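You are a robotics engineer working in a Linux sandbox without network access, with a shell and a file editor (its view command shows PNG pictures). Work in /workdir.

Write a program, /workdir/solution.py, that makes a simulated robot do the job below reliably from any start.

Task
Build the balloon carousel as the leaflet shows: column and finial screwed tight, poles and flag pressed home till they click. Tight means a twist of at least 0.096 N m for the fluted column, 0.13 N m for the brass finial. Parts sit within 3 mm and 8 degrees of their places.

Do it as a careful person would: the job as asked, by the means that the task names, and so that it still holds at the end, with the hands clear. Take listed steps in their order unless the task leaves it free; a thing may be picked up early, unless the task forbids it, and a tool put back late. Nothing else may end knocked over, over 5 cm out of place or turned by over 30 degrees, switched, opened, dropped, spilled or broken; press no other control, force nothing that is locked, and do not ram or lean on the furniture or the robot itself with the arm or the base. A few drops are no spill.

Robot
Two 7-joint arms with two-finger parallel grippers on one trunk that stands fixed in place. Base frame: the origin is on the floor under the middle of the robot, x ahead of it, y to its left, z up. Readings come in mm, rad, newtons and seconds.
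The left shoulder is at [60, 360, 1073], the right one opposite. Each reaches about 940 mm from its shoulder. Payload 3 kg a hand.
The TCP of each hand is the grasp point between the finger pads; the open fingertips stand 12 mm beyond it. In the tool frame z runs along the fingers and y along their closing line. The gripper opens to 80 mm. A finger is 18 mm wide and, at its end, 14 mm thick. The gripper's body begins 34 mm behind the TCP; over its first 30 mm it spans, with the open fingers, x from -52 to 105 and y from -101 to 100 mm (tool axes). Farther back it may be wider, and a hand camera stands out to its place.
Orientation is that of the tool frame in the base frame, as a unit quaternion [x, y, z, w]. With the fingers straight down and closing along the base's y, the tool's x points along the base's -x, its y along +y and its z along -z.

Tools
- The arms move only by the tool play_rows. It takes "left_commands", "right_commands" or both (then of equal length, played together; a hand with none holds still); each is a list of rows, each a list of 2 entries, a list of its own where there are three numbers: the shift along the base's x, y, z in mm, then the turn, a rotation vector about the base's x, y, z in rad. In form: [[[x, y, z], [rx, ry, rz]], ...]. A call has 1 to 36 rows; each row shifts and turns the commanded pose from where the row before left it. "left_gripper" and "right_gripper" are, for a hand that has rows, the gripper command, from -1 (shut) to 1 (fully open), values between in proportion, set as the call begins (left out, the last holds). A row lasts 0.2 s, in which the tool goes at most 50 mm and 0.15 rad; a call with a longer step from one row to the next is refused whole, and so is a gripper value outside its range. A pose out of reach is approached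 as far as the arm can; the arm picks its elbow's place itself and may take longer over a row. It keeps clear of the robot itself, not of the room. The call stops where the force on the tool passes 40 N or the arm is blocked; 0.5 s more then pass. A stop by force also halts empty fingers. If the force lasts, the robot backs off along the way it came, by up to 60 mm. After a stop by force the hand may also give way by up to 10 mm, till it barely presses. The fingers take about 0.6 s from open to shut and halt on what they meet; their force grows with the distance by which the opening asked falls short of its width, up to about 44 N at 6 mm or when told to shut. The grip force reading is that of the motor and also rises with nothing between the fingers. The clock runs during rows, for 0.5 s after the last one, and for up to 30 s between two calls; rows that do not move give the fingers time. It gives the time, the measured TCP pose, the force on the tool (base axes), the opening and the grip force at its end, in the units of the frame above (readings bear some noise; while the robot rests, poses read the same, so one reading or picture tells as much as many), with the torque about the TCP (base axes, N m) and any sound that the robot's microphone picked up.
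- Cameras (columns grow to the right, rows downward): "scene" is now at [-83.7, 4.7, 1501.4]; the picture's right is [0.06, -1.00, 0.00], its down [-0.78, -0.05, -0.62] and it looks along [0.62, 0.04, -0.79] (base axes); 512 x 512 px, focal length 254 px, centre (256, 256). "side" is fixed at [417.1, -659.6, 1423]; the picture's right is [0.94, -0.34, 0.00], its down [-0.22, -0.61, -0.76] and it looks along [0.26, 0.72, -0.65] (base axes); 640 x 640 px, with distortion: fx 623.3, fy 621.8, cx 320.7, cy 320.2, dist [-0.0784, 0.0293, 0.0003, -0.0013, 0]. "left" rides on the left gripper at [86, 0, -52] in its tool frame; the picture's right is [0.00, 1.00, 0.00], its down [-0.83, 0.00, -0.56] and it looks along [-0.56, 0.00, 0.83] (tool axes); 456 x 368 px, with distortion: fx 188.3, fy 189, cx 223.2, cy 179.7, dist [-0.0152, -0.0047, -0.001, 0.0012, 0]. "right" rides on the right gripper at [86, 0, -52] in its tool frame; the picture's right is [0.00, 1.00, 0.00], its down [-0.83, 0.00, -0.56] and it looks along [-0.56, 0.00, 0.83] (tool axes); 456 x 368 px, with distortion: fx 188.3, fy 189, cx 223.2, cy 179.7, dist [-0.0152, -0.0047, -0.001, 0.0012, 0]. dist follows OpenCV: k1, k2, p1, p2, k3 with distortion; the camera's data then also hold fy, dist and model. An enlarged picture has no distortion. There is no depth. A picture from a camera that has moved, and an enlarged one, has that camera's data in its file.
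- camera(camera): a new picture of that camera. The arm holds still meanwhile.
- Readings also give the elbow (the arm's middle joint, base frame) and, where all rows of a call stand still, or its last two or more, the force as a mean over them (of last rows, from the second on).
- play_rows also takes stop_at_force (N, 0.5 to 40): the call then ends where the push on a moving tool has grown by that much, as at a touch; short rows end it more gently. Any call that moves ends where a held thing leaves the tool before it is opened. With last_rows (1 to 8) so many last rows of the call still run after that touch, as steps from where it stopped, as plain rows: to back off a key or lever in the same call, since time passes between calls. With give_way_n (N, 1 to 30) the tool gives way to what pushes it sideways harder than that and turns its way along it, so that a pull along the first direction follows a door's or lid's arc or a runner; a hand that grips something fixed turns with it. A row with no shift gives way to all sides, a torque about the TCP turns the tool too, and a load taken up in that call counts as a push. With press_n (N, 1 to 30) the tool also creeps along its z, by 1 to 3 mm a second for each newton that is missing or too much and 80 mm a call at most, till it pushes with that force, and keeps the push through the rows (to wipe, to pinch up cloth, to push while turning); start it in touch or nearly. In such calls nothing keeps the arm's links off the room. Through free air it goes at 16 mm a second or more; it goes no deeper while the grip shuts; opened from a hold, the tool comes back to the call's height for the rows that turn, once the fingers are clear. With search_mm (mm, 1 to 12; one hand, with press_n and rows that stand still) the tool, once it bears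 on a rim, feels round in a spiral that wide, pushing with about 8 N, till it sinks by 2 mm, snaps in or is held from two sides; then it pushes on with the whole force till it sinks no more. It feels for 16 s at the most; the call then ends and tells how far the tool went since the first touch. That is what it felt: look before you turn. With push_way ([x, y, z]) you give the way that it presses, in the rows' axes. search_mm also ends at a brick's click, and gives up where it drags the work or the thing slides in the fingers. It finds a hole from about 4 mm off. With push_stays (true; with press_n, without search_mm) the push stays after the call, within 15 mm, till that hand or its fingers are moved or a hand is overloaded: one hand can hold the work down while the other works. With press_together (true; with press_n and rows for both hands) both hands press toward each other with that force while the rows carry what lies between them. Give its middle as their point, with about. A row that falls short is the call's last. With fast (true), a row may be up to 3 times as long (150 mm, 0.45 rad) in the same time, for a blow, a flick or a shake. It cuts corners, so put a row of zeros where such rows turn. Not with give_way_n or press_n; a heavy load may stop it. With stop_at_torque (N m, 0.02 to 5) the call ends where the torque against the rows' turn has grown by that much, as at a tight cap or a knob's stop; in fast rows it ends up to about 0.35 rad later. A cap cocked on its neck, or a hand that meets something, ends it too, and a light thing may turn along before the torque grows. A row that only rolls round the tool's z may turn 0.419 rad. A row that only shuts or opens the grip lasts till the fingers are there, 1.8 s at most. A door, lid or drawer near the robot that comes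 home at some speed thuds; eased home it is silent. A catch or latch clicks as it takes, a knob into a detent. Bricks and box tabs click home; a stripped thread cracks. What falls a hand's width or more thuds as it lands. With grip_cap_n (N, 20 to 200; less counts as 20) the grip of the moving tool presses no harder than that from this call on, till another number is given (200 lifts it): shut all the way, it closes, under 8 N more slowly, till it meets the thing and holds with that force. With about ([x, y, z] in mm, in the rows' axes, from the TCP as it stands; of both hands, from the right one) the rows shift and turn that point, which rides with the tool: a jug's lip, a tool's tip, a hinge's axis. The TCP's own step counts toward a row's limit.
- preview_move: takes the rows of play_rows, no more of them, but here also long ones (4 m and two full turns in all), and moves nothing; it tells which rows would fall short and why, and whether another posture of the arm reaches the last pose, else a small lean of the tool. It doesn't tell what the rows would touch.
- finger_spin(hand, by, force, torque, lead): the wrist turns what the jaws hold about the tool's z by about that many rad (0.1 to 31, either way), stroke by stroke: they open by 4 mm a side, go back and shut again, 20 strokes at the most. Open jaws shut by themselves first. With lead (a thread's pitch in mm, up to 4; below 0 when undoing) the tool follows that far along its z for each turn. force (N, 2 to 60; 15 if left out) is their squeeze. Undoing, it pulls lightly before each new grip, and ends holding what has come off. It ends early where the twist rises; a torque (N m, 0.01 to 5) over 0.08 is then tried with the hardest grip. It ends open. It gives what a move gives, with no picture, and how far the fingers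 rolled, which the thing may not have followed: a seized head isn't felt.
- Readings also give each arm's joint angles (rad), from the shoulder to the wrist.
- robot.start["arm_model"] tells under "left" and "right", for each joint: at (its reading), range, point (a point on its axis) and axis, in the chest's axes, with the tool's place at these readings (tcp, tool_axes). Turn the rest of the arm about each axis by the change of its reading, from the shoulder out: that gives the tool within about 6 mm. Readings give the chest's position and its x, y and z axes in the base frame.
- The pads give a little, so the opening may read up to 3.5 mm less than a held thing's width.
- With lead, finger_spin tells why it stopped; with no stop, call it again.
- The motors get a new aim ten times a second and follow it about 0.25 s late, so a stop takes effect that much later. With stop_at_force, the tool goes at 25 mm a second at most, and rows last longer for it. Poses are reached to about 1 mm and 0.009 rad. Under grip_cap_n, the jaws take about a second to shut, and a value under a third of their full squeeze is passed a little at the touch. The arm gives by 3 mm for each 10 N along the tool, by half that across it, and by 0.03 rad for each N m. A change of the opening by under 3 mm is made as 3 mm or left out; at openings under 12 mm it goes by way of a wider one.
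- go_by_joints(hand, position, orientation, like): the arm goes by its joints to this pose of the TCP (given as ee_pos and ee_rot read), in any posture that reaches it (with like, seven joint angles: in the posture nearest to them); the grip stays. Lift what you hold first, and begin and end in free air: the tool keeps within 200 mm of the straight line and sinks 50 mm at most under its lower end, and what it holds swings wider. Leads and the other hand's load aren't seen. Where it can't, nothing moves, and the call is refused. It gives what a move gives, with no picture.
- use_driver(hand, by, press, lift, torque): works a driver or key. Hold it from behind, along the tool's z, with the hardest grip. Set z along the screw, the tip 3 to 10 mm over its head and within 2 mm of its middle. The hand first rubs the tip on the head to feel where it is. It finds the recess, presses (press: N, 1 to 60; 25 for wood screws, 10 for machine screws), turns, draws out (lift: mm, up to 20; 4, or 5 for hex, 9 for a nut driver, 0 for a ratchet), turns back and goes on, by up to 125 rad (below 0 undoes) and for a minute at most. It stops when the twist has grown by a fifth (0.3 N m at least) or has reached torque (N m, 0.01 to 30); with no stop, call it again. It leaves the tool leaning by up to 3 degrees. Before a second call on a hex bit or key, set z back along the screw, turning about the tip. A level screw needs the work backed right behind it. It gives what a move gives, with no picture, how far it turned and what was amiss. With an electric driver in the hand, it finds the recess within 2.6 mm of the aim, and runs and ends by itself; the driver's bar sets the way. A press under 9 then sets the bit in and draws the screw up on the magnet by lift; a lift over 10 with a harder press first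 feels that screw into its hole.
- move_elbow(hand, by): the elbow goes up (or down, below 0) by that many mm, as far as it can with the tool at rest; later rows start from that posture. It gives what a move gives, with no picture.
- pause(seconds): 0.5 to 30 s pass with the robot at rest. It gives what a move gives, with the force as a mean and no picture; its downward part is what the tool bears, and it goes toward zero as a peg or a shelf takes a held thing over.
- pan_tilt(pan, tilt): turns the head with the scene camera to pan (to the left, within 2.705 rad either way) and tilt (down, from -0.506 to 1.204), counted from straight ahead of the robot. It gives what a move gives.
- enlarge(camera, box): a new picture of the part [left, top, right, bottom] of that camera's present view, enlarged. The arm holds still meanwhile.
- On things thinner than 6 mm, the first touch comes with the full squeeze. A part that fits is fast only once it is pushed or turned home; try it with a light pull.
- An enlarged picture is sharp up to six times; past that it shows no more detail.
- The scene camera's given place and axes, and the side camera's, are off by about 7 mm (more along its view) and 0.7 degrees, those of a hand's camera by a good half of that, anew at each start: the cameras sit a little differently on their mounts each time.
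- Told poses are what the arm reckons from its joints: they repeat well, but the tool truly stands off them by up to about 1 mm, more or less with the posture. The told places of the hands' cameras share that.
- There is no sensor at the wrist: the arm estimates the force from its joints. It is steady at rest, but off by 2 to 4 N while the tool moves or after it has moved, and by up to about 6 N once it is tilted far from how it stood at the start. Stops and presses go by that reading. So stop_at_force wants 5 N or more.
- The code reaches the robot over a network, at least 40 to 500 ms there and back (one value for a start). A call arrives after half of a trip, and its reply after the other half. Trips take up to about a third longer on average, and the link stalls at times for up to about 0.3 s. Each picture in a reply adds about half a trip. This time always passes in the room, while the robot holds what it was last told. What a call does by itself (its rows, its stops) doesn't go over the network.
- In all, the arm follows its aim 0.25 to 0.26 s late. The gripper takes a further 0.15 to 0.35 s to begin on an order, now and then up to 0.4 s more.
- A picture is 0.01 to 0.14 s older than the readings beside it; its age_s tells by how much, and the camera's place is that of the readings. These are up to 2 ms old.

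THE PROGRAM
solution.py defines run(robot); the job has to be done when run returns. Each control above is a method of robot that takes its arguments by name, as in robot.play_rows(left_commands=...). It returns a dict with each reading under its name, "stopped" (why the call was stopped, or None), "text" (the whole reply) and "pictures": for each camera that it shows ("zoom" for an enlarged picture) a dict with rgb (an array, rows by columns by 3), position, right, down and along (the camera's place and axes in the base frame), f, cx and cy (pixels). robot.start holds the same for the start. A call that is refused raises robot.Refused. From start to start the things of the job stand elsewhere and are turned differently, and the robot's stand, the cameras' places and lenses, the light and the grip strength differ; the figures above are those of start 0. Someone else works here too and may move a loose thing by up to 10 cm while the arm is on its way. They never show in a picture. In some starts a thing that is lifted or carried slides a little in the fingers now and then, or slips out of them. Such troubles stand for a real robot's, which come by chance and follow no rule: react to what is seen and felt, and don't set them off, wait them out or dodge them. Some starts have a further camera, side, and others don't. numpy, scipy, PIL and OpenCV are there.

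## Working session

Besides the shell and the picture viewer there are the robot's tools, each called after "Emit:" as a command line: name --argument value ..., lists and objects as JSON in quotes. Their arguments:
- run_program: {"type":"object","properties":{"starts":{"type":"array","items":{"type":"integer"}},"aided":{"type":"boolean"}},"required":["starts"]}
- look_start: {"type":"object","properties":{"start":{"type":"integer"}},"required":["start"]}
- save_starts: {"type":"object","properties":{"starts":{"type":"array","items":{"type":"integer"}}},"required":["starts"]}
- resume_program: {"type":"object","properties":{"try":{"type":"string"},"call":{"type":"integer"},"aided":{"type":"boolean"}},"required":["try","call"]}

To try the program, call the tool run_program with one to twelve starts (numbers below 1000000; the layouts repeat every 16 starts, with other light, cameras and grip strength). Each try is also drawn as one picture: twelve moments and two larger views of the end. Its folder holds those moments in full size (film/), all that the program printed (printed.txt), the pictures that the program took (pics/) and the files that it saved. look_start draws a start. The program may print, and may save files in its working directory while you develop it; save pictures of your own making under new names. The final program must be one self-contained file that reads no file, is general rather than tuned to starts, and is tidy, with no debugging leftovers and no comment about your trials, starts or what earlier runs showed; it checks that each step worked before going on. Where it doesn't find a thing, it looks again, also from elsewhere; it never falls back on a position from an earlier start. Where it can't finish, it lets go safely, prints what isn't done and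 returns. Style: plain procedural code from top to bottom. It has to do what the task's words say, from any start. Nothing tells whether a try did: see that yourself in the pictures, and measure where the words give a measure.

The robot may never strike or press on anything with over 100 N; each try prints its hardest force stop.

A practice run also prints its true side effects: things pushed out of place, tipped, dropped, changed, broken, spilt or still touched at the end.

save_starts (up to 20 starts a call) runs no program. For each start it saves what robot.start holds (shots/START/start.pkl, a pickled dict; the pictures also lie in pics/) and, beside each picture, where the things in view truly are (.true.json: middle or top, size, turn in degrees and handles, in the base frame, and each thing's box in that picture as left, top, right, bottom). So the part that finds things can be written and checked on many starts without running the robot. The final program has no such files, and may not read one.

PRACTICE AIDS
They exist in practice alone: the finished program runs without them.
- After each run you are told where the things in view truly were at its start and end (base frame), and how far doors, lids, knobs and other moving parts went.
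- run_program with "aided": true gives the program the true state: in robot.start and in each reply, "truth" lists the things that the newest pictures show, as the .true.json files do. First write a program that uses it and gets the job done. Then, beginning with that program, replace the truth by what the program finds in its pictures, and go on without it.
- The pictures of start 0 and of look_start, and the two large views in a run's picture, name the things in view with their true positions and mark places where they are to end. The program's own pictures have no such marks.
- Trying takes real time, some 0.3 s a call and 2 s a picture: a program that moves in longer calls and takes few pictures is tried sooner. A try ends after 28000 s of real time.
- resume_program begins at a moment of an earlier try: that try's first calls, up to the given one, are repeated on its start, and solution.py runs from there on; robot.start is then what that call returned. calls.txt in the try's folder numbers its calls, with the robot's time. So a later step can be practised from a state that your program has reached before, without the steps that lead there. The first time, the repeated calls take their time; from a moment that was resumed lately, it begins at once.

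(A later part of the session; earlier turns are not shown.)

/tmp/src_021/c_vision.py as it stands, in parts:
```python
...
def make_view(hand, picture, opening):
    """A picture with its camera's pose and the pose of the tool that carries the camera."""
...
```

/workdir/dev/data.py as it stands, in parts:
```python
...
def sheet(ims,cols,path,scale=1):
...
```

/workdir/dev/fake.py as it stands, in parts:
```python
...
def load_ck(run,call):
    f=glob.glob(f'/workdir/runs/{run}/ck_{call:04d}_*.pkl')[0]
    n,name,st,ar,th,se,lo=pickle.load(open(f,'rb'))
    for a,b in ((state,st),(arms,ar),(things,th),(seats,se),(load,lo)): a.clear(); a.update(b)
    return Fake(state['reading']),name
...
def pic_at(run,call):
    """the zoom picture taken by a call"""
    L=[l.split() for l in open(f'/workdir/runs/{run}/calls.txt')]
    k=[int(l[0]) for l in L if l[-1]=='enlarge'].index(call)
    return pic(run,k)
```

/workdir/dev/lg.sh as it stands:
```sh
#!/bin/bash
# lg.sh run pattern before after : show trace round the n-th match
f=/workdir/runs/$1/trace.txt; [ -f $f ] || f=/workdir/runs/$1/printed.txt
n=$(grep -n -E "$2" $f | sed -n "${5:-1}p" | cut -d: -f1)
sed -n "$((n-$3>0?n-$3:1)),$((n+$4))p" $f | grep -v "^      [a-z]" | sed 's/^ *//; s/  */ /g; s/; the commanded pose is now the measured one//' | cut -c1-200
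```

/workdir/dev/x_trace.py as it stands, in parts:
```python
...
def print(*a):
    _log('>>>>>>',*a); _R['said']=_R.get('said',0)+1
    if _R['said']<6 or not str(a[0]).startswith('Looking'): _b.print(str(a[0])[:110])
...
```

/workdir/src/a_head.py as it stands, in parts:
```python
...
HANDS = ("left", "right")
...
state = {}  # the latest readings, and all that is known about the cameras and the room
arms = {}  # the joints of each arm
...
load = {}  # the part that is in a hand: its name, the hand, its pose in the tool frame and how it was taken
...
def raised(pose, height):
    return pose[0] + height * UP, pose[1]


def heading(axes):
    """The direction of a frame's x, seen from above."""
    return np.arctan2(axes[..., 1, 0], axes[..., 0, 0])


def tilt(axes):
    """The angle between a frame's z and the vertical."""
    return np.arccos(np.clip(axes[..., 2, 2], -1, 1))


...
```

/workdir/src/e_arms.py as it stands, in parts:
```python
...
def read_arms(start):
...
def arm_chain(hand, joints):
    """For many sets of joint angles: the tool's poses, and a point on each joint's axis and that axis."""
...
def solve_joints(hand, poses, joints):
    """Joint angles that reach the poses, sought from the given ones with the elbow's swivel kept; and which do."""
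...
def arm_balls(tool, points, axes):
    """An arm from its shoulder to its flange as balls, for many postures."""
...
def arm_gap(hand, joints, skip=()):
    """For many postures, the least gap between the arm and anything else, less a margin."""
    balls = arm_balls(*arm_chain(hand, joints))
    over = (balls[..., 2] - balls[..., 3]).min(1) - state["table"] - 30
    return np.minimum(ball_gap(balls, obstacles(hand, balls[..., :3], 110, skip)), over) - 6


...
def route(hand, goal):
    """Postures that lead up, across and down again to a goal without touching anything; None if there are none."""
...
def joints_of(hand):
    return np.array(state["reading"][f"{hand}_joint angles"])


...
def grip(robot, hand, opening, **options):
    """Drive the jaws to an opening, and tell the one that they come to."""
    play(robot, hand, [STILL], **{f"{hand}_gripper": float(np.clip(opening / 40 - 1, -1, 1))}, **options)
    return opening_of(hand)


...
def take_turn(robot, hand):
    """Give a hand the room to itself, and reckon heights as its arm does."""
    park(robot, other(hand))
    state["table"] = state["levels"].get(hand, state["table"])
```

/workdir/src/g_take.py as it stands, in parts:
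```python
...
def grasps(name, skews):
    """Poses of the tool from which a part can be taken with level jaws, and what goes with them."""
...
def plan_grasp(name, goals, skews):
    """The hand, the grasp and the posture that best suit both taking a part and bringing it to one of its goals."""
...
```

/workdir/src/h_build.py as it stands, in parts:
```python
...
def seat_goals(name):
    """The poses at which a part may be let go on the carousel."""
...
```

```bash
cd /workdir && cat runs/025_start51/trace.txt | sed 's/  */ /g; s/\[ /[/g' | cut -c1-170
```

```text
sw 0 dt 2.1 like [0.28 0.1 0. 1.92 -0. 1.12 0.28] off [-0.01 -0. 0.01 -0. 0. -0. 0. ] None
 still [0, 0, 0] [0, 0, 0] dt 1.5 from [0.27 0.1 0.01 1.92 0. 1.12 0.28] off [-0. 0. 0. -0. -0. 0. -0.] miss [0. 0. -0.1] None
 down [0, 0, -60] [0, 0, 0] dt 1.2 from [0.27 0.1 0.01 1.92 0. 1.12 0.28] off [-0. 0. 0. -0. -0. -0. -0.] miss [0.5 -0.6 -0.9] None
 up [0, 0, 60] [0, 0, 0] dt 1.0 from [0.27 0.15 0.01 2.01 -0. 0.98 0.28] off [-0. -0. 0. 0. -0. 0. 0.] miss [-0.5 -0.3 0.7] None
 roll [0, 0, 0] [0, 0, 1.2] dt 2.7 from [0.26 0.09 0.01 1.93 0. 1.12 0.28] off [-0.05 0. 0.05 -0. -0. -0. 0. ] miss [0. 0.6 -0.1] None
 roll [0, 0, 0] [0, 0, -1.2] dt 2.6 from [0.21 0.1 0.07 1.92 -0. 1.12 -0.92] off [0.04 -0. -0.04 0. 0. -0. 0. ] miss [-0.2 0.1 -0.2] None
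 lat [80, 200, 0] [0, 0, 0] dt 2.2 from [0.25 0.1 0.03 1.93 -0. 1.12 0.28] off [-0.05 0. 0.08 -0. -0.05 0.01 0.02] miss [-0.1 -1. 0.8] None
 lat [-80, -200, 0] [0, 0, 0] dt 2.2 from [0.44 0.63 0.1 1.13 -0.06 1.38 0.54] off [0.06 -0. -0.07 0. 0.01 -0.01 -0.01] miss [0.4 0.2 -1.5] None
 pitch [0, 0, 0] [0, -0.6, 0] dt 1.7 from [0.24 0.09 0.04 1.93 -0. 1.11 0.28] off [-0.03 -0. 0.03 -0. -0.01 0.01 0.01] miss [0. 0.8 1.2] None
 pitch [0, 0, 0] [0, 0.6, 0] dt 1.6 from [0.2 -0.09 0.07 2.36 -0.47 0.32 0.68] off [0.03 -0. -0.03 -0. 0.01 0. -0. ] miss [-0.7 -0.4 -0.4] None
sw -0.5 dt 1.6 like [0.76 0.11 -0.5 1.92 0.06 1.12 0.24] off [-0.04 -0. 0.04 0. -0. -0. 0. ] None
 still [0, 0, 0] [0, 0, 0] dt 0.8 from [0.72 0.11 -0.46 1.92 0.05 1.12 0.24] off [-0. 0. 0. -0. -0. 0. 0.] miss [-0.2 0. -0.1] None
 down [0, 0, -60] [0, 0, 0] dt 1.1 from [0.72 0.11 -0.46 1.92 0.05 1.12 0.24] off [-0.02 -0. 0.01 -0. -0. 0. 0. ] miss [0.4 -0.1 -0.3] None
 up [0, 0, 60] [0, 0, 0] dt 1.0 from [0.7 0.17 -0.44 2.01 0.09 0.98 0.21] off [-0. -0. 0.01 0. -0. -0. 0. ] miss [-0.4 -0.1 0.3] None
 roll [0, 0, 0] [0, 0, 1.2] dt 2.7 from [0.7 0.1 -0.44 1.93 0.05 1.12 0.24] off [-0.08 -0. 0.08 -0. -0.01 -0. 0.01] miss [-0.1 0. -0.2] None
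 roll [0, 0, 0] [0, 0, -1.2] dt 2.6 from [0.62 0.1 -0.35 1.92 0.04 1.12 -0.95] off [0.03 0. -0.03 -0. 0. 0. 0. ] miss [0.2 -0.1 0.4] None
 lat [80, 200, 0] [0, 0, 0] dt 2.2 from [0.65 0.1 -0.38 1.92 0.04 1.12 0.26] off [-0.04 -0.01 0.06 0. -0.04 -0. 0.01] miss [-0.3 -0.3 -1. ] None
 lat [-80, -200, 0] [0, 0, 0] dt 2.2 from [0.72 0.66 -0.32 1.12 0.2 1.4 0.43] off [0.08 0. -0.08 0.01 0.01 -0. -0.01] miss [-0.1 0.3 0. ] None
 pitch [0, 0, 0] [0, -0.6, 0] dt 1.8 from [0.67 0.1 -0.41 1.93 0.05 1.12 0.25] off [-0.05 0. 0.05 -0. 0.01 0. -0.01] miss [0.5 0.6 1.3] None
 pitch [0, 0, 0] [0, 0.6, 0] dt 1.6 from [0.62 -0.1 -0.36 2.35 -0.55 0.34 0.73] off [0.03 0. -0.03 -0. 0.01 0. -0. ] miss [0.4 0.2 0.5] None
sw 0.5 dt 2.4 like [-0.2 0.11 0.5 1.92 -0.06 1.12 0.32] off [0.07 -0. -0.07 -0. 0. 0. -0. ] None
 still [0, 0, 0] [0, 0, 0] dt 0.8 from [-0.14 0.11 0.43 1.92 -0.05 1.13 0.32] off [-0. 0. -0. -0. 0. 0. -0.] miss [-0.1 0. -0.1] None
 down [0, 0, -60] [0, 0, 0] dt 1.0 from [-0.14 0.11 0.43 1.92 -0.05 1.13 0.32] off [0.01 -0. -0.01 -0. 0. -0. -0. ] miss [0.2 -0.1 0.4] None
 up [0, 0, 60] [0, 0, 0] dt 1.1 from [-0.12 0.17 0.42 2. -0.09 0.99 0.34] off [-0. -0. 0. 0. 0. -0. -0.] miss [-0.1 0.2 0.2] None
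 roll [0, 0, 0] [0, 0, 1.2] dt 2.6 from [-0.13 0.11 0.42 1.92 -0.05 1.13 0.32] off [-0.04 0. 0.04 -0. -0.01 0. -0. ] miss [0. 0.2 -0.6] None
 roll [0, 0, 0] [0, 0, -1.2] dt 2.6 from [-0.17 0.11 0.46 1.92 -0.06 1.12 -0.89] off [0.07 -0. -0.07 0. 0.01 -0. -0. ] miss [0.1 -0.2 -0.1] None
 lat [80, 200, 0] [0, 0, 0] dt 2.2 from [-0.1 0.11 0.39 1.92 -0.05 1.12 0.31] off [-0.05 0.02 0.08 -0. -0.05 0.01 0.02] miss [-0.2 -0.2 -0.6] None
 lat [-80, -200, 0] [0, 0, 0] dt 2.2 from [0.22 0.68 0.47 1.11 -0.29 1.41 0.64] off [0.02 -0.01 -0.03 0.01 0.01 -0.01 -0. ] miss [-0.3 -0.1 0.5] None
 pitch [0, 0, 0] [0, -0.6, 0] dt 1.8 from [-0.15 0.1 0.44 1.93 -0.05 1.12 0.31] off [-0.01 -0. 0.01 -0. 0. -0. -0. ] miss [-0.3 0.2 0.7] None
 pitch [0, 0, 0] [0, 0.6, 0] dt 1.6 from [-0.19 -0.11 0.45 2.37 -0.37 0.3 0.6 ] off [0.04 0. -0.04 -0.01 0. 0. -0.01] miss [0. 0.6 0.4] None
sw -1.0 dt 3.0 like [1.23 0.17 -1. 1.92 0.16 1.13 0.17] off [-0.06 -0.01 0.07 -0. -0.02 0. 0.02] None
 still [0, 0, 0] [0, 0, 0] dt 0.8 from [1.16 0.16 -0.93 1.92 0.14 1.14 0.18] off [-0. -0. 0. 0. -0. -0. 0.] miss [0.1 -0.1 0. ] None
 down [0, 0, -60] [0, 0, 0] dt 1.1 from [1.16 0.16 -0.93 1.92 0.14 1.14 0.18] off [-0.04 -0.02 0.04 0.01 -0.02 -0.02 0.01] miss [0.1 -1. 0. ] None
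 up [0, 0, 60] [0, 0, 0] dt 1.0 from [1.12 0.24 -0.89 2.01 0.22 0.99 0.13] off [0.01 -0. -0.01 0. -0. -0. 0. ] miss [-0.1 1.3 0.2] None
 roll [0, 0, 0] [0, 0, 1.2] dt 2.6 from [1.14 0.15 -0.9 1.93 0.13 1.12 0.19] off [-0.06 -0.01 0.06 0. -0.01 -0. 0.01] miss [0. -0.4 0. ] None
 roll [0, 0, 0] [0, 0, -1.2] dt 2.7 from [1.08 0.14 -0.84 1.92 0.12 1.12 -1. ] off [0.04 0.01 -0.05 -0. 0.01 0. -0. ] miss [0. 0.2 -0.4] None
 lat [80, 200, 0] [0, 0, 0] dt 2.3 from [1.12 0.15 -0.88 1.93 0.12 1.12 0.2 ] off [-0.1 -0.07 0.2 0.01 -0.16 -0.04 0.06] miss [-0.1 -0.6 -0.4] None
 lat [-80, -200, 0] [0, 0, 0] dt 2.3 from [0.93 0.73 -0.68 1.12 0.43 1.43 0.32] off [0.24 0.03 -0.26 -0. 0.06 0. -0.04] miss [0.2 0.6 0.6] None
 pitch [0, 0, 0] [0, -0.6, 0] dt 1.7 from [1.18 0.16 -0.94 1.93 0.14 1.12 0.18] off [-0.1 0.01 0.1 0. 0.05 -0. -0.04] miss [-0.3 -0.5 0.4] None
 pitch [0, 0, 0] [0, 0.6, 0] dt 1.7 from [1.11 -0.13 -0.84 2.34 -0.69 0.38 0.82] off [0.13 0.03 -0.15 0. 0.05 -0. -0.03] miss [0.2 0.8 -0.4] None
sw 1.0 dt 3.9 like [-0.67 0.17 1. 1.92 -0.16 1.13 0.39] off [0.06 -0.01 -0.06 -0. 0.02 0. -0.02] None
 still [0, 0, 0] [0, 0, 0] dt 0.8 from [-0.61 0.16 0.94 1.92 -0.14 1.13 0.38] off [-0. -0. -0. 0. 0. -0. -0.] miss [0. 0. -0.1] None
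 down [0, 0, -60] [0, 0, 0] dt 1.1 from [-0.61 0.16 0.93 1.92 -0.14 1.13 0.38] off [0.04 -0.01 -0.04 0. 0.02 -0. -0.01] miss [-0.3 1. -0.5] None
 up [0, 0, 60] [0, 0, 0] dt 1.0 from [-0.57 0.24 0.89 2. -0.22 1. 0.43] off [-0.02 -0. 0.02 0. 0. -0. -0. ] miss [-0.1 -0.9 0.7] None
 roll [0, 0, 0] [0, 0, 1.2] dt 2.5 from [-0.59 0.15 0.91 1.92 -0.13 1.13 0.37] off [-0.16 0.05 0.18 -0. -0.06 0.01 0.04] miss [0.1 0.5 -0.3] None
 roll [0, 0, 0] [0, 0, -1.2] dt 2.7 from [-0.75 0.2 1.09 1.92 -0.2 1.14 -0.79] off [0.16 -0.05 -0.18 0. 0.06 -0.01 -0.04] miss [0.1 0.1 -0.2] None
 lat [80, 200, 0] [0, 0, 0] dt 2.1 from [-0.59 0.15 0.91 1.92 -0.13 1.13 0.37] off [0.06 -0.05 -0.14 0. 0.11 -0.03 -0.04] miss [0.4 -0.5 0.7] None
 lat [-80, -200, 0] [0, 0, 0] dt 2.2 from [0.05 0.76 0.77 1.1 -0.5 1.46 0.73] off [-0.14 0.02 0.16 0. -0.03 -0. 0.02] miss [0.1 0.1 -1. ] None
 pitch [0, 0, 0] [0, -0.6, 0] dt 1.7 from [-0.61 0.16 0.93 1.92 -0.13 1.13 0.37] off [-0.07 -0.02 0.07 0. 0.05 -0. -0.03] miss [0.2 0.7 0. ] None
 pitch [0, 0, 0] [0, 0.6, 0] dt 1.7 from [-0.72 -0.17 1. 2.38 -0.1 0.28 0.4 ] off [0.04 -0.01 -0.04 -0. 0.01 0.01 -0.01] miss [-0.7 -0.8 1.1] None
q7 dt 2.4 like [0.36 0.14 0. 1.86 0. 1.14 1.5 ] off [-0.02 -0. 0.02 0. -0. -0. 0. ] None
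q7 dt 1.2 like [0.36 0.14 0. 1.86 0. 1.14 1.8 ] off [-0.01 0. 0.01 -0. -0. -0. -0. ] None
q7 dt 1.0 like [0.36 0.14 0. 1.86 0. 1.14 1.9 ] off [0. 0. -0. -0. -0. -0. 0.] None
q7 dt 0.9 like [0.36 0.14 0. 1.86 0. 1.14 2. ] off [0.01 0. -0.01 -0. -0. -0. -0. ] None
q7 dt 3.5 like [0.36 0.14 0. 1.86 0. 1.14 0. ] off [0. 0. -0. -0. -0. -0. 0.] None
q7 dt 4.8 like [0.36 0.14 0. 1.86 0. 1.14 -3. ] off [-0.07 -0. 0.07 0. -0.01 -0.01 0.01] None
q7 dt 1.2 like [0.36 0.14 0. 1.86 0. 1.14 -3.3 ] off [-0.09 -0. 0.09 0. -0.02 -0. 0.01] None
q7 dt 1.0 like [0.36 0.14 0. 1.86 0. 1.14 -3.45] off [-0.1 -0. 0.1 0. -0.02 -0. 0.01] None
q7 dt 1.0 like [0.36 0.14 0. 1.86 0. 1.14 -3.57] off [-0.1 0. 0.11 -0.01 -0.02 0.01 0.01] None
q7 dt 5.5 like [0.36 0.14 0. 1.86 0. 1.14 0. ] off [0.05 0. -0.05 -0. 0.01 0. -0.01] None
q7 dt 3.4 like [0.36 0.14 0. 1.86 0. 1.14 1.9 ] off [0.03 0. -0.04 -0. 0. 0. 0. ] None
q7 dt 7.9 like [0.36 0.14 0. 1.86 0. 1.14 -3.4 ] off [-0.07 -0. 0.08 0. -0.01 -0. 0.01] None
q7 dt 5.3 like [0.36 0.14 0. 1.86 0. 1.14 0. ] off [0.07 0. -0.07 0. 0.01 -0. -0.01] None
q7 dt 2.2 like [0.36 0.14 0. 1.86 0. 1.14 1. ] off [0. 0. -0. -0. -0. -0. 0.] None
 roll [0, 0, 0] [0, 0, -0.8] dt 2.0 from [0.36 0.14 -0. 1.86 0. 1.14 1. ] off [0.04 0. -0.04 -0. 0.01 0. -0. ] miss [0.1 -0.2 0.1] None
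 roll [0, 0, 0] [0, 0, -0.5] dt 2.0 from [0.4 0.14 -0.04 1.86 0.01 1.14 1.8 ] off [1.03 0.2 -1.15 -0.01 0.34 0.05 -0.23] miss [-0.2 0.4 -0.3] None
 roll [0, 0, 0] [0, 0, 0.5] dt 1.6 from [1.43 0.34 -1.19 1.85 0.35 1.19 2.06] off [-0.07 -0.06 0.1 0.01 -0.07 -0.02 0.04] miss [-0.1 -1. -0.1] None
q7 dt 6.3 like [0.36 0.14 0. 1.86 0. 1.14 -2.5 ] off [0.08 0. -0.09 -0. 0.01 0. -0.01] None
 roll [0, 0, 0] [0, 0, 0.8] dt 2.0 from [0.44 0.15 -0.09 1.86 0.01 1.14 -2.51] off [-0.06 -0. 0.06 0. -0.01 -0. 0.01] miss [0.1 0.2 0. ] None
 roll [0, 0, 0] [0, 0, 0.5] dt 2.1 from [0.38 0.14 -0.02 1.86 0. 1.13 -3.3 ] off [-0.97 0.12 1.05 -0.01 -0.25 0.03 0.17] miss [-0.6 0.2 0.5] None
 roll [0, 0, 0] [0, 0, -0.5] dt 1.6 from [-0.58 0.26 1.03 1.85 -0.25 1.16 -3.63] off [0.07 -0.02 -0.08 0. 0.04 -0. -0.03] miss [0.2 0.1 -0.6] None
rand dt 5.8 like [0.58 0.59 -0.5 1.23 0.6 1.88 0.6 ] off [-0.02 -0. 0.04 -0. -0.01 -0.01 0. ] None
rand dt 5.7 like [0.76 0.04 -0.5 2.13 -0.04 0.52 -3.03] off [-0.08 -0. 0.08 -0. -0.01 -0. 0. ] None
rand dt 7.1 like [1.35 0.03 -1. 2. -0.07 1.13 1.61] off [-0.28 -0.01 0.28 -0. -0.01 -0. 0.01] None
rand dt 5.4 like [0.8 0.19 -0.5 2.03 -0.96 0.3 -1.85] off [-0.02 -0. 0.02 -0. -0.01 0. 0. ] None
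rand dt 5.7 like [0.74 0.78 -0.5 1.01 -0.26 1.54 1.77] off [0. -0. -0.01 0. 0. -0. 0. ] None
rand dt 7.6 like [0.61 0.12 -0.5 1.9 0.07 1.09 -3.31] off [-0.06 -0. 0.07 -0. -0.01 0. 0.01] None
rand dt 3.2 like [0.11 0.27 0.5 1.7 -0.32 1.21 -1.5 ] off [0. 0. -0. -0. 0. -0. -0.] None
rand dt 3.1 like [-0.26 0.38 0.5 1.55 -0.19 1.28 0.21] off [-0.01 -0. 0.01 0. -0.01 -0. 0. ] None
rand dt 3.2 like [1.25 0.74 -1. 1.26 0.22 1.8 -0.86] off [-0.03 -0.03 0.07 0. -0.05 -0.01 0.03] None
rand dt 3.5 like [1.56 -0.2 -1. 2.22 -0.62 0.8 1.1 ] off [0.05 -0.02 -0.04 -0. -0.02 0.01 0.01] None
rand dt 3.4 like [-0.05 0.28 0.5 1.7 -0.6 1.61 -0.81] off [0.03 -0. -0.03 -0. 0. 0. -0. ] None
rand dt 1.2 like [0.15 0.19 0.5 1.89 -0.88 1.48 -0.99] off [-0.05 0. 0.06 0. -0.01 0.01 0. ] None
rand dt 2.8 like [0.51 0.31 -0.5 1.63 0.24 1.35 -2.52] off [0.03 0.01 -0.04 -0. 0.01 0. -0.01] None
rand dt 2.5 like [0.04 0.42 0.5 1.61 -0.85 0.97 -1.73] off [0.01 -0. -0.02 -0. 0.01 -0. -0.01] None
rand dt 5.4 like [0.9 0.14 -0.5 1.94 0.62 0.96 1.67] off [-0.06 -0.01 0.07 0. -0.01 -0.01 0. ] None
rand dt 5.8 like [0.09 0.26 0. 1.71 0.56 1.45 -2.1 ] off [0. -0. -0.01 -0. 0. 0. -0. ] None
rand dt 1.8 like [-0.52 0.01 0.5 2.1 0.68 0.94 -1.61] off [0.16 -0. -0.16 0. 0. -0. -0. ] None
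rand dt 4.8 like [0.83 0.13 -0.5 2.03 -0.79 0.64 1.4 ] off [-0.02 -0. 0.02 -0. -0.01 0. 0. ] None
rand dt 4.0 like [0.92 0.55 -0.5 1.29 0.03 1.52 -0.96] off [-0.04 -0.01 0.06 -0. -0.03 0. 0.02] None
rand dt 2.7 like [-0.33 0.28 0.5 1.69 0.15 1.27 -1.84] off [0. -0. -0.01 0.01 0. -0. -0. ] None
rand dt 3.1 like [0.91 0.51 -1. 1.53 0.38 1.8 -3.25] off [-0.04 -0.03 0.07 0. -0.03 -0.01 0.02] None
```

```bash
cd /workdir && grep -n -E "Looking|Not done" runs/024_start52/printed.txt | cut -c1-200 | head; dev/lg.sh 024_start52 "inspect .* flag" 12 40 1 | grep -v "fit \[1\] \(base\|canopy\)"
```

```text
159:Looking again, as the fingers met something over the balloon yellow.
311:Looking again, as the base is not where it was.
327:Looking again, as the base is not to be seen.
343:Looking again, as the base is not to be seen.
359:Looking again, as the base is not to be seen.
375:Looking again, as the base is not to be seen.
391:Looking again, as the base is not to be seen.
407:Looking again, as the base is not to be seen.
423:Looking again, as the base is not to be seen.
439:Looking again, as the base is not to be seen.
1109 575 look_at_tip left finial -> [710.08 -1.34 920.99] 
1109 575 look_at_seat [ 0. 0. 193.] -> [710.08 -1.34 913.15] 
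1113 578 look_at_load -> 0.81 <[ 1.7 0. 14.9] h81 t125.7><[710.1 -1.7 960.7] h36 t0.9>
1113 579 look_at_base left -> None <[709.4 -2.2 720.1] h81 t0.0>
1113 580 fit [1] finial <[709.9 -1.3 892.1] h-115 t0.0> [1] [6] reaches=(1.50,1,0.60,0.40) -> (<[709.8 -1.1 892. ] h-115 t0.0>,0.71) 
1113 580 look_at_tip left finial -> [709.84 -1.11 921.03] 
1113 580 look_at_seat [ 0. 0. 193.] -> [709.84 -1.11 913.14] 
1120 584 lower left 11.27 6 -> 2.07 z [706.1 9.1 925.8] F [0.3, -0.6, 4.8] op 12.5 clicks 0
1123 587 look_at_base left 0.00 -> None <[709.2 -2.1 720.2] h81 t0.0>
1123 588 fit [1] flag <[709.7 -1.9 914.3] h36 t0.0> [1] [6] pivot=0 -> (<[709.7 -1.9 914.3] h32 t0.3>,0.68) 
1123 588 inspect left flag 6 -> 1.09 <[ 0. 0. 194.1] h-48 t0.0> over 1.1
1132 593 look_at_base left 0.00 -> None <[709.4 -1.7 720. ] h81 t0.0>
1132 594 fit [1] flag <[709.3 -1.6 914.6] h32 t0.0> [1] [6] pivot=0 -> (<[709.3 -1.4 914.5] h25 t0.6>,0.78) 
1132 594 inspect left flag 6 -> 1.49 <[ 0. 0. 194.5] h-56 t0.0> over 1.5
1132 595 fit [1] flag <[709.4 -1.5 914.5] h25 t0.0> [1] [6] reaches=(1.50,1,0.60,0.40) -> (<[709.4 -1.5 914.4] h25 t0.0>,0.80) 
1132 595 look_at_tip left flag -> [709.37 -1.5 950.42] 
1142 600 lower left 47.50 -> 0.30 z [710.2 -1.6 928.7] F [0.9, -1.6, -1.8] op 27.3 clicks 0
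1143 601 come_down_on flag [0.56 3.7 ] 1.60 -> left 
1151 606 look_at_base left 0.00 -> None <[708.9 -1.7 720.1] h81 t0.0>
1151 607 fit [1] flag <[709.7 -1.3 914.1] h111 t0.0> [1] [6] pivot=0 -> (<[709.7 -1.2 914. ] h111 t0.3>,0.55) 
1151 607 inspect left flag 6 -> 0.88 <[ 0. 0. 193.9] h31 t0.0> over 0.9
*** go_by_joints ['heard: thud']
1174 614 look_at_base left 0.00 -> ! <[708.9 -1.7 720.1] h81 t0.0>
1174 614 inspect left flag 6 -> ! <[ 0. 0. 193.9] h31 t0.0> over 0.9
1174 614 come_down_on flag [1.94 5.09] 0.25 -> ! 
1174 614 fit_part flag -> ! 
Looking again, as the base is not where it was.
1212 646 take_stock 2 -> ! 
Looking again, as the base is not to be seen.
1243 674 take_stock 3 -> ! 
```

```bash
cd /workdir && sed -n 596,616p runs/024_start52/calls.txt | tr '\n' ';'; echo; cat > /tmp/t3.py <<'EOF'
exec(open('/workdir/dev/fake.py').read())
f=sorted(glob.glob('/workdir/runs/024_start52/ck_*flag.pkl'))[0]; ck=int(f.split('ck_')[1][:4])
r,name=load_ck('024_start52',ck)
def toolat(c):
    v=make_view('left',pic_at('024_start52',c),20); return v['tool']
for c in (593,595,606,607,614): 
    t=toolat(c); print(c,t[0],np.degrees(heading(t[1])),np.degrees(tilt(t[1])))
    for sw in (0,-0.5):
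        seeds=np.array([[0,0.5,sw,1.7,0,1.0,0]]); sh=arms['left']['point'][0]
        seeds[:,0]=np.arctan2(*(t[0]-sh)[1::-1])*arms['left']['axis'][0,2]-0.7*sw
        print('   ',solve_joints('left',(t[0][None],t[1][None]),seeds))
EOF
python3 /tmp/t3.py; ls runs/024_start52/film
```

```text
596 1135.0 s play_rows;597 1136.0 s play_rows;598 1137.1 s play_rows;599 1138.1 s play_rows;600 1141.7 s play_rows;601 1142.7 s play_rows;602 1144.2 s play_rows;603 1148.0 s play_rows;604 1149.2 s play_rows;605 1150.7 s play_rows;606 1151.0 s enlarge;607 1151.5 s enlarge;608 1152.8 s play_rows;609 1154.0 s play_rows;610 1163.4 s go_by_joints;611 1169.9 s go_by_joints;612 1172.9 s go_by_joints;613 1174.3 s play_rows;614 1174.7 s enlarge;615 1176.7 s pause;616 1178.2 s play_rows;
593 [709.08  -2.97 976.54] -147.93026310686048 179.88273121764496
    (array([[0.51, 0.72, 0.  , 1.26, 0.  , 1.17, 1.07]]), array([ True]))
    (array([[ 0.84,  0.78, -0.5 ,  1.24,  0.37,  1.21,  0.9 ]]), array([ True]))
595 [708.97  -2.96 976.64] -147.92208274924639 179.88335012658493
    (array([[0.51, 0.72, 0.  , 1.26, 0.  , 1.17, 1.07]]), array([ True]))
    (array([[ 0.84,  0.78, -0.5 ,  1.25,  0.37,  1.21,  0.9 ]]), array([ True]))
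606 [707.45  -3.79 948.38] -62.47286268060379 179.70990893920708
    (array([[ 0.51,  0.74,  0.  ,  1.29,  0.  ,  1.12, -3.72]]), array([False]))
    (array([[ 0.85,  0.8 , -0.5 ,  1.27,  0.39,  1.16, -3.91]]), array([False]))
607 [707.45  -3.79 948.27] -62.46821832770412 179.71152185516237
    (array([[ 0.51,  0.74,  0.  ,  1.29,  0.  ,  1.12, -3.72]]), array([False]))
    (array([[ 0.85,  0.8 , -0.5 ,  1.27,  0.39,  1.16, -3.91]]), array([False]))
614 [708.42  -3.11 976.98] 111.59127165901965 179.92220880329444
    (array([[ 0.51,  0.71,  0.  ,  1.26, -0.  ,  1.17, -0.68]]), array([ True]))
    (array([[ 0.85,  0.77, -0.5 ,  1.25,  0.37,  1.21, -0.86]]), array([ True]))
00_0s.png
01_32s.png
02_68s.png
03_148s.png
04_269s.png
05_372s.png
06_510s.png
07_706s.png
08_977s.png
09_1203s.png
10_1405s.png
11_1566s.png
```

```bash
cd /workdir && dev/lg.sh 024_start50 "fit_part finial" 0 22 1 | grep -v "fit \[1\] \(base\|canopy\)"; sed -n 1,14p runs/024_start50/printed.txt | cut -c1-100; ls runs/024_start50/ck*| tail -4; echo; dev/lg.sh 024_start59 "fit_part pole 4" 0 45 1 | grep -v "fit \[1\] \(base\|canopy\)"; sed -n 1,14p runs/024_start59/printed.txt | cut -c1-100
```

```text
941 484 fit_part finial -> None 
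959 494 locate [2] flag -> 1.79 <[732.5 407.8 728.5] h-82 t100.4>
959 494 look_closely flag -> None 
959 494 pick_up flag {..} -> False {}
970 500 locate [1] flag -> 0.60 <[732.7 407.3 728.8] h-82 t100.6>
978 505 lower left 37.99 -> -0.11 z [720.7 404.2 736.5] F [1.4, 0.4, 2.4] op 27.2 clicks 0
979 506 pick_up flag {..} (0,-0.40,0.40,-0.80,0.80) -> True left w 13.8 slant -56 <[ 2.7 4.6 13.8] h96 t121.5>
988 511 carry {..} -> 24 
991 512 lower left 37.24 6 -> 0.24 z [585.2 387.6 735.8] F [2.2, 1.8, 3.6] op 13.8 clicks 0
994 514 lay_down {..} -> None 
994 514 shift_aside flag -> True 
1003 520 locate [2] flag -> 4.02 <[594.4 393.2 728.7] h-78 t100.5>
1003 520 look_closely flag -> None 
1003 520 pick_up flag {..} -> False {}
1008 524 locate [1] flag -> 0.58 <[594.2 393.4 728.5] h-78 t99.5>
1014 527 lower left 37.96 -> -0.34 z [583. 390.5 735. ] F [1.6, 1.8, 1.0] op 26.8 clicks 0
1016 528 pick_up flag {..} (0,-0.40,0.40,-0.80,0.80) -> True left w 14.0 slant 89 <[-9.1 -4.7 8.4] h-68 t91.4>
1017 529 carry {..} -> None 
1017 529 lay_down {..} -> ! 
1017 529 shift_aside flag -> ! 
1017 529 fit_part flag -> ! 
Looking again, as there is no way to lay the flag down.
1041 547 take_stock 1 -> None 
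    68   51 take_stock 0  -> None 
      base <[676.8   9.3 719.1] h73 t0.0>
      canopy <[654.7 196.6 719.6] h110 t0.0>
      balloon red <[ 812.9 -120.6  720.2] h-153 t0.0>
      balloon blue <[ 535.9 -206.2  718.7] h-126 t0.0>
      balloon yellow <[ 679.4 -247.2  734.1] h57 t0.0>
      balloon green <[842.4 -50.  719.5] h-25 t0.0>
      column <[822.9 230.6 732.8] h34 t0.0>
      pole 1 <[ 682.6 -195.2  725.7] h135 t0.1>
      pole 2 <[ 742.6 -195.3  725.6] h-73 t0.0>
      pole 3 <[ 800.4 -195.9  727.3] h-54 t0.0>
      pole 4 <[ 622.6 -195.3  726. ] h45 t0.1>
      finial <[791.4 423.1 718.9] h-95 t0.0>
      flag <[732.3 406.9 729.1] h-86 t104.4>
runs/024_start50/ck_0676_flag.pkl
runs/024_start50/ck_0690_flag.pkl
runs/024_start50/ck_0705_flag.pkl
runs/024_start50/ck_0719_flag.pkl

445 244 fit_part pole 4 -> None 
463 253 locate [1] balloon red -> 1.63 <[860.3 55.6 722.1] h-91 t0.0>
*** play_rows ['stopped in row 7 (left hand): the arm was blocked (forearm on something outside)']
*** play_rows ['stopped in row 5 (left hand): the arm was blocked (forearm on something outside)']
469 257 lower left 47.50 -> 49.60 z [872.8 58.8 806.7] F [0.2, 1.2, -1.6] op 43.7 clicks 1
469 257 pick_up balloon red {..} -> ! {}
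469 257 fit_part balloon red -> ! 
Looking again, as the fingers met something over the balloon red.
503 288 take_stock 1 -> None 
528 293 locate [1] balloon red -> 0.51 <[860.2 55.6 721.9] h70 t0.0>
534 296 lower left 48.44 -> 0.94 z [861.4 57.8 757.8] F [0.2, 1.6, -0.4] op 43.7 clicks 1
536 297 pick_up balloon red {..} -> True left w 30.0 slant -35 <[20.5 -0.2 29. ] h94 t145.4>
552 306 carry {..} -> 104 
552 307 look_at_load -> 0.82 <[21.6 -0.6 28.5] h94 t144.8><[663.5 60.9 890.7] h-25 t1.1>
552 308 look_at_base left -> None <[632.1 30.9 721.2] h-53 t0.0>
552 309 fit [1] pole <[666.5 58.3 752.2] h157 t0.0> [1] [6] reaches=(1.50,1,0.60,0.40) -> (<[666.4 58.1 752.2] h157 t0.0>,0.44) 
552 309 look_at_tip left pole 1 -> [666.28 58.07 874.22] 
552 309 look_at_seat [ 0. 46. 60.] -> [666.28 58.07 781.17] 
557 314 look_at_load -> 0.81 <[21.7 -0.6 28.5] h94 t144.7><[666.3 58.8 890.9] h-25 t0.9>
557 315 look_at_base left -> None <[632.2 30.8 721.3] h-54 t0.0>
557 316 fit [1] pole <[667.7 58. 752.3] h156 t0.0> [1] [6] reaches=(1.50,1,0.60,0.40) -> (<[667.7 57.9 752.3] h156 t0.0>,0.44) 
557 316 look_at_tip left pole 1 -> [667.64 57.88 874.31] 
557 316 look_at_seat [ 0. 46. 60.] -> [667.64 57.88 781.28] 
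563 319 lower left 68.93 6 -> 63.23 z [666.6 56.7 908.3] F [-1.4, -0.8, -2.2] op 30.0 clicks 0
564 321 look_at_load -> 0.81 <[21.8 -0.6 28.4] h94 t144.5><[667.1 57.9 890.6] h-25 t1.1>
564 322 look_at_base left -> None <[631.9 30.7 721.2] h-53 t0.0>
564 323 fit [1] pole <[668. 58. 752.2] h157 t0.0> [1] [6] reaches=(1.50,1,0.60,0.40) -> (<[667.9 57.8 752.3] h157 t0.0>,0.44) 
564 323 look_at_tip left pole 1 -> [667.84 57.81 874.27] 
564 323 look_at_seat [ 0. 46. 60.] -> [667.84 57.81 781.24] 
    67   52 take_stock 0  -> None 
      base <[623.9  29.5 720.5] h-49 t0.0>
      canopy <[603.4 177.3 720.7] h-46 t0.0>
      balloon red <[860.9  55.4 720.6] h-91 t0.0>
      balloon blue <[ 679.4 -108.5  720.4] h-162 t0.0>
      balloon yellow <[769.7 -46.8 720.7] h-79 t0.0>
      balloon green <[ 754.3 -127.4  719.8] h-122 t0.0>
      column <[775.  212.6 734.2] h-1 t0.0>
      pole 1 <[ 731.7 -214.7  726.4] h128 t0.1>
      pole 2 <[ 672.3 -225.1  727.2] h152 t0.1>
      pole 3 <[ 791.3 -204.4  726.6] h-163 t0.0>
      pole 4 <[ 613.1 -235.7  727.1] h71 t0.1>
      finial <[754.5 404.7 720. ] h13 t0.0>
      flag <[730.6 199.1 728.5] h-9 t97.6>
```

View /workdir/runs/024_start59/film.png

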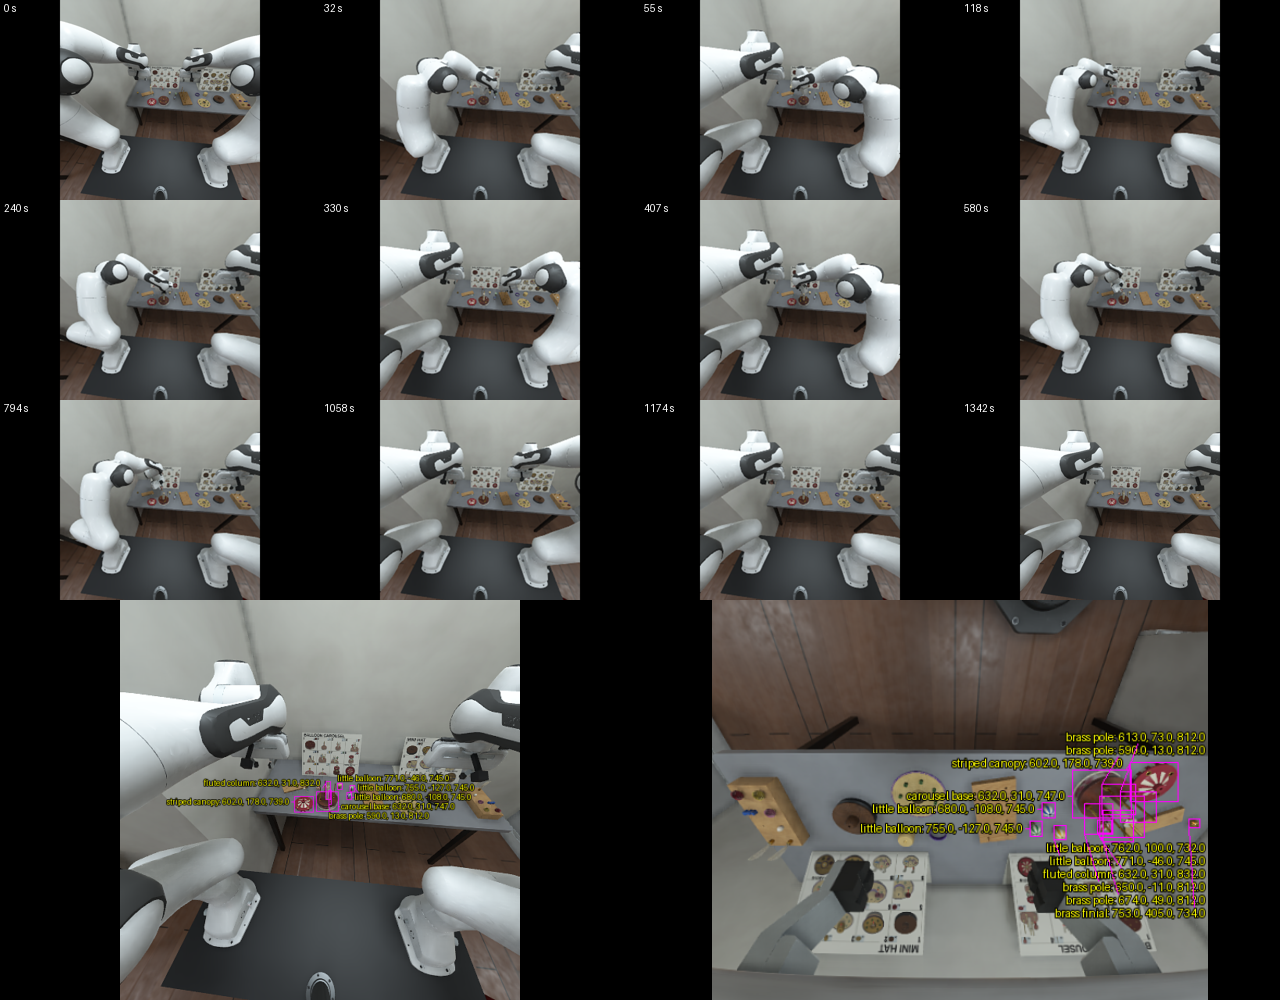

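```bash
cd /workdir && grep -n -E "look_at_base|fit_part|take_stock|Looking" runs/024_start59/printed.txt | sed 's/  */ /g' | cut -c1-130 | sed -n 1,44p; cat > /tmp/t3.py <<'EOF'
exec(open('/workdir/dev/fake.py').read())
f=sorted(glob.glob('/workdir/runs/024_start59/ck_*balloonred.pkl'))[0]; ck=int(f.split('ck_')[1][:4])
r,name=load_ck('024_start59',ck)
p=plan_grasp(name,seat_goals(name),(0,)); print(p)
w=grasps(name,(0,)); t=[x[p['choice']] for x in w['tool']]; print(t)
b=arm_balls(*arm_chain(p['hand'],p['joints'][None]))[0]; print(b.round(0),state['wall'],arm_gap(p['hand'],p['joints'][None]))
print(state['sheet'][:,:3].min(0),state['sheet'][:,:3].max(0))
v=make_view('left',pic_at('024_start59',253),40); print(v['tool'])
EOF
python3 /tmp/t3.py
```

```text
1: 67 52 take_stock 0 -> None 
26: 124 69 look_at_base left -> None <[624.4 29.1 721.3] h-49 t0.0>
30: 134 76 look_at_base left 0.00 -> None <[624.7 29.1 721.6] h-49 t0.0>
34: 138 80 look_at_base left 0.00 -> None <[624.7 29.1 721.3] h-49 t0.0>
47: 274 122 look_at_base left 0.64 -> None <[622.9 28.6 721.3] h-52 t0.0>
50: 274 123 fit_part column -> None 
57: 305 144 look_at_base right -> None <[621.2 29.3 720.4] h-53 t0.0>
63: 320 154 look_at_base right 0.00 -> None <[621.7 29.6 720.2] h-52 t0.0>
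66: 320 155 fit_part pole 1 -> None 
73: 343 173 look_at_base right -> None <[621.9 28.8 720.1] h-52 t0.0>
79: 358 183 look_at_base right 0.00 -> None <[621.9 29. 720.1] h-52 t0.0>
82: 358 184 fit_part pole 2 -> None 
89: 389 203 look_at_base right -> None <[621.1 29.7 720. ] h-52 t0.0>
95: 404 213 look_at_base right 0.00 -> None <[621.3 29.7 720.2] h-52 t0.0>
98: 404 214 fit_part pole 3 -> None 
105: 430 233 look_at_base right -> None <[621.4 29. 720.3] h-52 t0.0>
111: 445 243 look_at_base right 0.00 -> None <[621.1 29.1 720.2] h-52 t0.0>
114: 445 244 fit_part pole 4 -> None 
120: 469 257 fit_part balloon red -> ! 
121:Looking again, as the fingers met something over the balloon red.
122: 503 288 take_stock 1 -> None 
143: 552 308 look_at_base left -> None <[632.1 30.9 721.2] h-53 t0.0>
149: 557 315 look_at_base left -> None <[632.2 30.8 721.3] h-54 t0.0>
156: 564 322 look_at_base left -> None <[631.9 30.7 721.2] h-53 t0.0>
164: 583 335 look_at_base left 0.00 -> None <[632.3 31.5 721.3] h-52 t0.0>
167: 583 336 fit_part balloon red -> ! 
168:Looking again, as the balloon red is not in its place.
169: 619 368 take_stock 2 -> None 
192: 675 390 look_at_base left -> None <[631.8 30.8 720.9] h-54 t0.0>
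198: 678 395 look_at_base left -> None <[632.3 31.1 721.2] h-54 t0.0>
205: 689 402 look_at_base left 0.00 -> None <[632.3 30.5 721. ] h-55 t0.0>
208: 689 403 fit_part balloon red -> ! 
209:Looking again, as the balloon red is not in its place.
210: 720 433 take_stock 3 -> None 
233: 777 459 look_at_base left -> None <[632.7 31.2 721.3] h-52 t0.0>
239: 782 466 look_at_base left -> None <[632.5 31. 721.2] h-50 t0.0>
245: 787 473 look_at_base left -> None <[632.6 31. 721.2] h-50 t0.0>
251: 803 485 look_at_base left 0.00 -> None <[633.3 30.8 721.2] h-50 t0.0>
254: 803 486 fit_part balloon red -> ! 
255:Looking again, as the balloon red is not in its place.
256: 838 516 take_stock 4 -> None 
277: 872 528 look_at_base left -> None <[632.9 30.9 720.9] h-48 t0.0>
283: 885 538 look_at_base left 0.00 -> None <[633.3 30.6 721. ] h-48 t0.0>
286: 885 539 fit_part balloon red -> ! 
{'cost': np.float64(5.884451415813338), 'hand': 'left', 'choice': np.int64(208), 'joints': array([ 0.05,  1.28,  0.5 ,  1.02, -1.01,  0.43,  0.64]), 'opening': 43.4}
[array([860.88,  55.38, 755.62]), array([[-0.8 ,  0.26,  0.55],
       [ 0.21,  0.97, -0.15],
       [-0.56,  0.  , -0.83]])]
[[ 272.  349. 1137.   65.]
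 [ 391.  350. 1071.   65.]
 [ 372.  259. 1119.   65.]
 [ 476.  298. 1121.   62.]
 [ 525.  267. 1081.   60.]
 [ 611.  261. 1052.   50.]
 [ 691.  242. 1014.   48.]
 [ 760.  203.  962.   56.]
 [ 702.  149.  933.   54.]
 [ 727.   91. 1006.   50.]
 [ 752.   85.  969.   50.]
 [ 785.   76.  919.   52.]] 496.0 [-23.81]
[ 901.   -640.    720.47] [1065.    248.    991.91]
(array([861.03,  55.  , 803.89]), array([[-0.8 ,  0.26,  0.55],
       [ 0.21,  0.97, -0.15],
       [-0.57, -0.  , -0.82]]))
```

```bash
cd /workdir && sed -n 244,266p runs/024_start59/calls.txt | tr '\n' ';'; sed -n 122,136p runs/024_start59/printed.txt | cut -c1-100; cat > /tmp/t3.py <<'EOF'
exec(open('/workdir/dev/fake.py').read())
f=sorted(glob.glob('/workdir/runs/024_start59/ck_*balloonred.pkl'))[0]; ck=int(f.split('ck_')[1][:4])
r,name=load_ck('024_start59',ck)
p=plan_grasp(name,seat_goals(name),(0,))
take_turn(r,'left'); print(joints_of('left')); grip(r,'left',43)
for q in route('left',p['joints']): print(q,arm_chain('left',q[None])[0][0])
print(arms['left']['axis'],arms['right']['axis'])
q=p['joints'][None].copy(); t=arm_chain('left',q)[0]
for k in range(14):
    t=raised(t,-3.5); q=solve_joints('left',t,q)[0]
print(q,arm_gap('left',q)); print(arm_balls(*arm_chain('left',q))[0])
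sheet([pic_at('024_start59',253)['rgb'],pic_at('024_start59',308)['rgb'],pic_at('024_start59',309)['rgb']],3,'/tmp/a.png',0.9)
EOF
python3 /tmp/t3.py
```

```text
244 445.7 s enlarge;245 448.2 s play_rows;246 451.1 s go_by_joints;247 454.0 s go_by_joints;248 455.1 s play_rows;249 457.6 s go_by_joints;250 459.9 s go_by_joints;251 461.5 s play_rows;252 462.7 s go_by_joints;253 463.0 s enlarge;254 464.2 s play_rows;255 465.1 s play_rows;256 467.2 s play_rows;257 468.8 s play_rows;258 470.5 s pause;259 471.9 s play_rows;260 473.8 s play_rows;261 475.2 s play_rows;262 477.6 s go_by_joints;263 480.1 s go_by_joints;264 481.7 s play_rows;265 484.5 s go_by_joints;266 484.8 s enlarge;   503  288 take_stock 1  -> None 
      base <[625.8  33.1 721.8] h-55 t0.1>
      column <[625.8  33.1 763.8] h-25 t0.1>
      pole 1 <[663.4  59.7 752.8] h155 t0.1>
      pole 2 <[652.4  -4.4 752.8] h95 t0.1>
      pole 3 <[599.2  70.7 752.7] h21 t0.1>
      pole 4 <[588.2   6.5 752.7] h170 t0.1>
      canopy <[603.6 177.  721. ] h134 t0.0>
      balloon red <[860.3  55.1 721.8] h70 t0.0>
      balloon blue <[ 679.1 -108.4  720.9] h-154 t0.0>
      balloon yellow <[769.2 -47.1 721.5] h114 t0.0>
      balloon green <[ 753.8 -127.2  720.5] h177 t0.1>
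      finial <[754.5 404.  720.4] h132 t0.0>
      flag <[730.6 198.7 729.7] h-11 t102.8>
      levels {'left': np.float64(720.9966261781617), 'right': np.float64(719.9398533426186)} offs [a
  rows right 1 [584.  -0. 909.]
  gbj right [ 550. -223. 1083.] [ 0.28 -0.12 -0.    2.18  0.01  1.08 -1.54]
  gbj right [ 400. -380. 1160.] [-0.06 -0.7   0.    2.48  0.    1.36 -0.06]
[-0.36 -0.76  0.49  2.44  0.34  1.41 -0.05]
[-0.36 -0.76  0.49  2.44  0.34  1.41 -0.05] [[ 400.1  259.9 1159.8]]
[-0.36 -0.76  0.49  2.44  0.34  1.41 -0.05] [[ 400.1  259.9 1159.8]]
[ 0.03  1.04  0.5   1.17 -0.85  0.5   0.57] [[860.88  55.38 913.62]]
[ 0.05  1.28  0.5   1.02 -1.01  0.43  0.64] [[860.88  55.38 803.62]]
[[ 0.    0.   -1.  ]
 [ 0.15  0.99  0.  ]
 [ 0.03 -0.   -1.  ]
 [ 0.19  0.98  0.  ]
 [-0.86  0.17  0.49]
 [ 0.19  0.98  0.  ]
 [-0.    0.    1.  ]] [[ 0.    0.    1.  ]
 [-0.17  0.99  0.  ]
 [ 0.25  0.04  0.97]
 [-0.24  0.97  0.02]
 [ 0.84  0.22 -0.5 ]
 [-0.26  0.97 -0.  ]
 [-0.   -0.   -1.  ]]
[[ 0.08  1.41  0.5   0.89 -1.04  0.41  0.63]] [38.36]
[[ 277.82  342.95 1107.92   65.  ]
 [ 386.92  340.46 1026.74   65.  ]
 [ 371.93  250.09 1075.97   65.  ]
 [ 475.01  292.49 1075.25   62.  ]
 [ 523.73  262.46 1034.95   60.  ]
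 [ 609.96  257.6  1003.85   50.  ]
 [ 689.48  240.78  964.89   48.  ]
 [ 759.    203.3   911.86   56.  ]
 [ 701.3   147.64  883.59   54.  ]
 [ 727.25   91.19  956.82   50.  ]
 [ 751.8    84.61  919.68   50.  ]
 [ 784.52   75.84  870.16   52.  ]]
```

View /tmp/a.png

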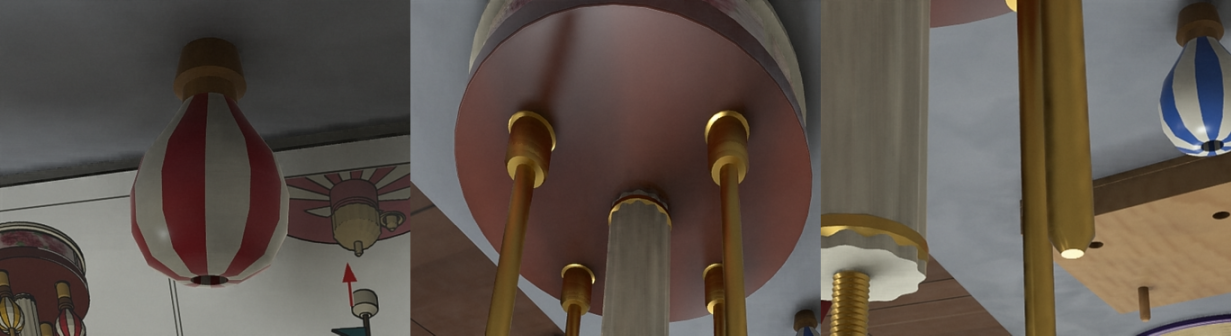

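```bash
cd /workdir && cat > /tmp/t4.py <<'EOF'
exec(open('/workdir/dev/fake.py').read())
ims=[]
for s,cam in ((0,'scene'),(0,'side'),(7,'scene')):
    st=pickle.load(open(f'/workdir/shots/{s}/start.pkl','rb')); read_arms(st)
    c=st['pictures'][cam]; im=cv2.resize(c['rgb'],None,fx=1.3,fy=1.3).copy()
    for h in HANDS:
        b=arm_balls(*arm_chain(h,np.array(st[h+'_joint angles'])[None]))[0]
        for x in b:
            d=x[:3]-c['position']; z=d@c['along']
            if z>50: cv2.circle(im,(int(1.3*(c['cx']+c['f']*(d@c['right'])/z)),int(1.3*(c['cy']+c['f']*(d@c['down'])/z))),int(1.3*c['f']*x[3]/z),(0,200,0),1)
    ims.append(im[:560])
sheet(ims,3,'/tmp/a.png',0.75)
EOF
python3 /tmp/t4.py
```

```text
(no output)
```

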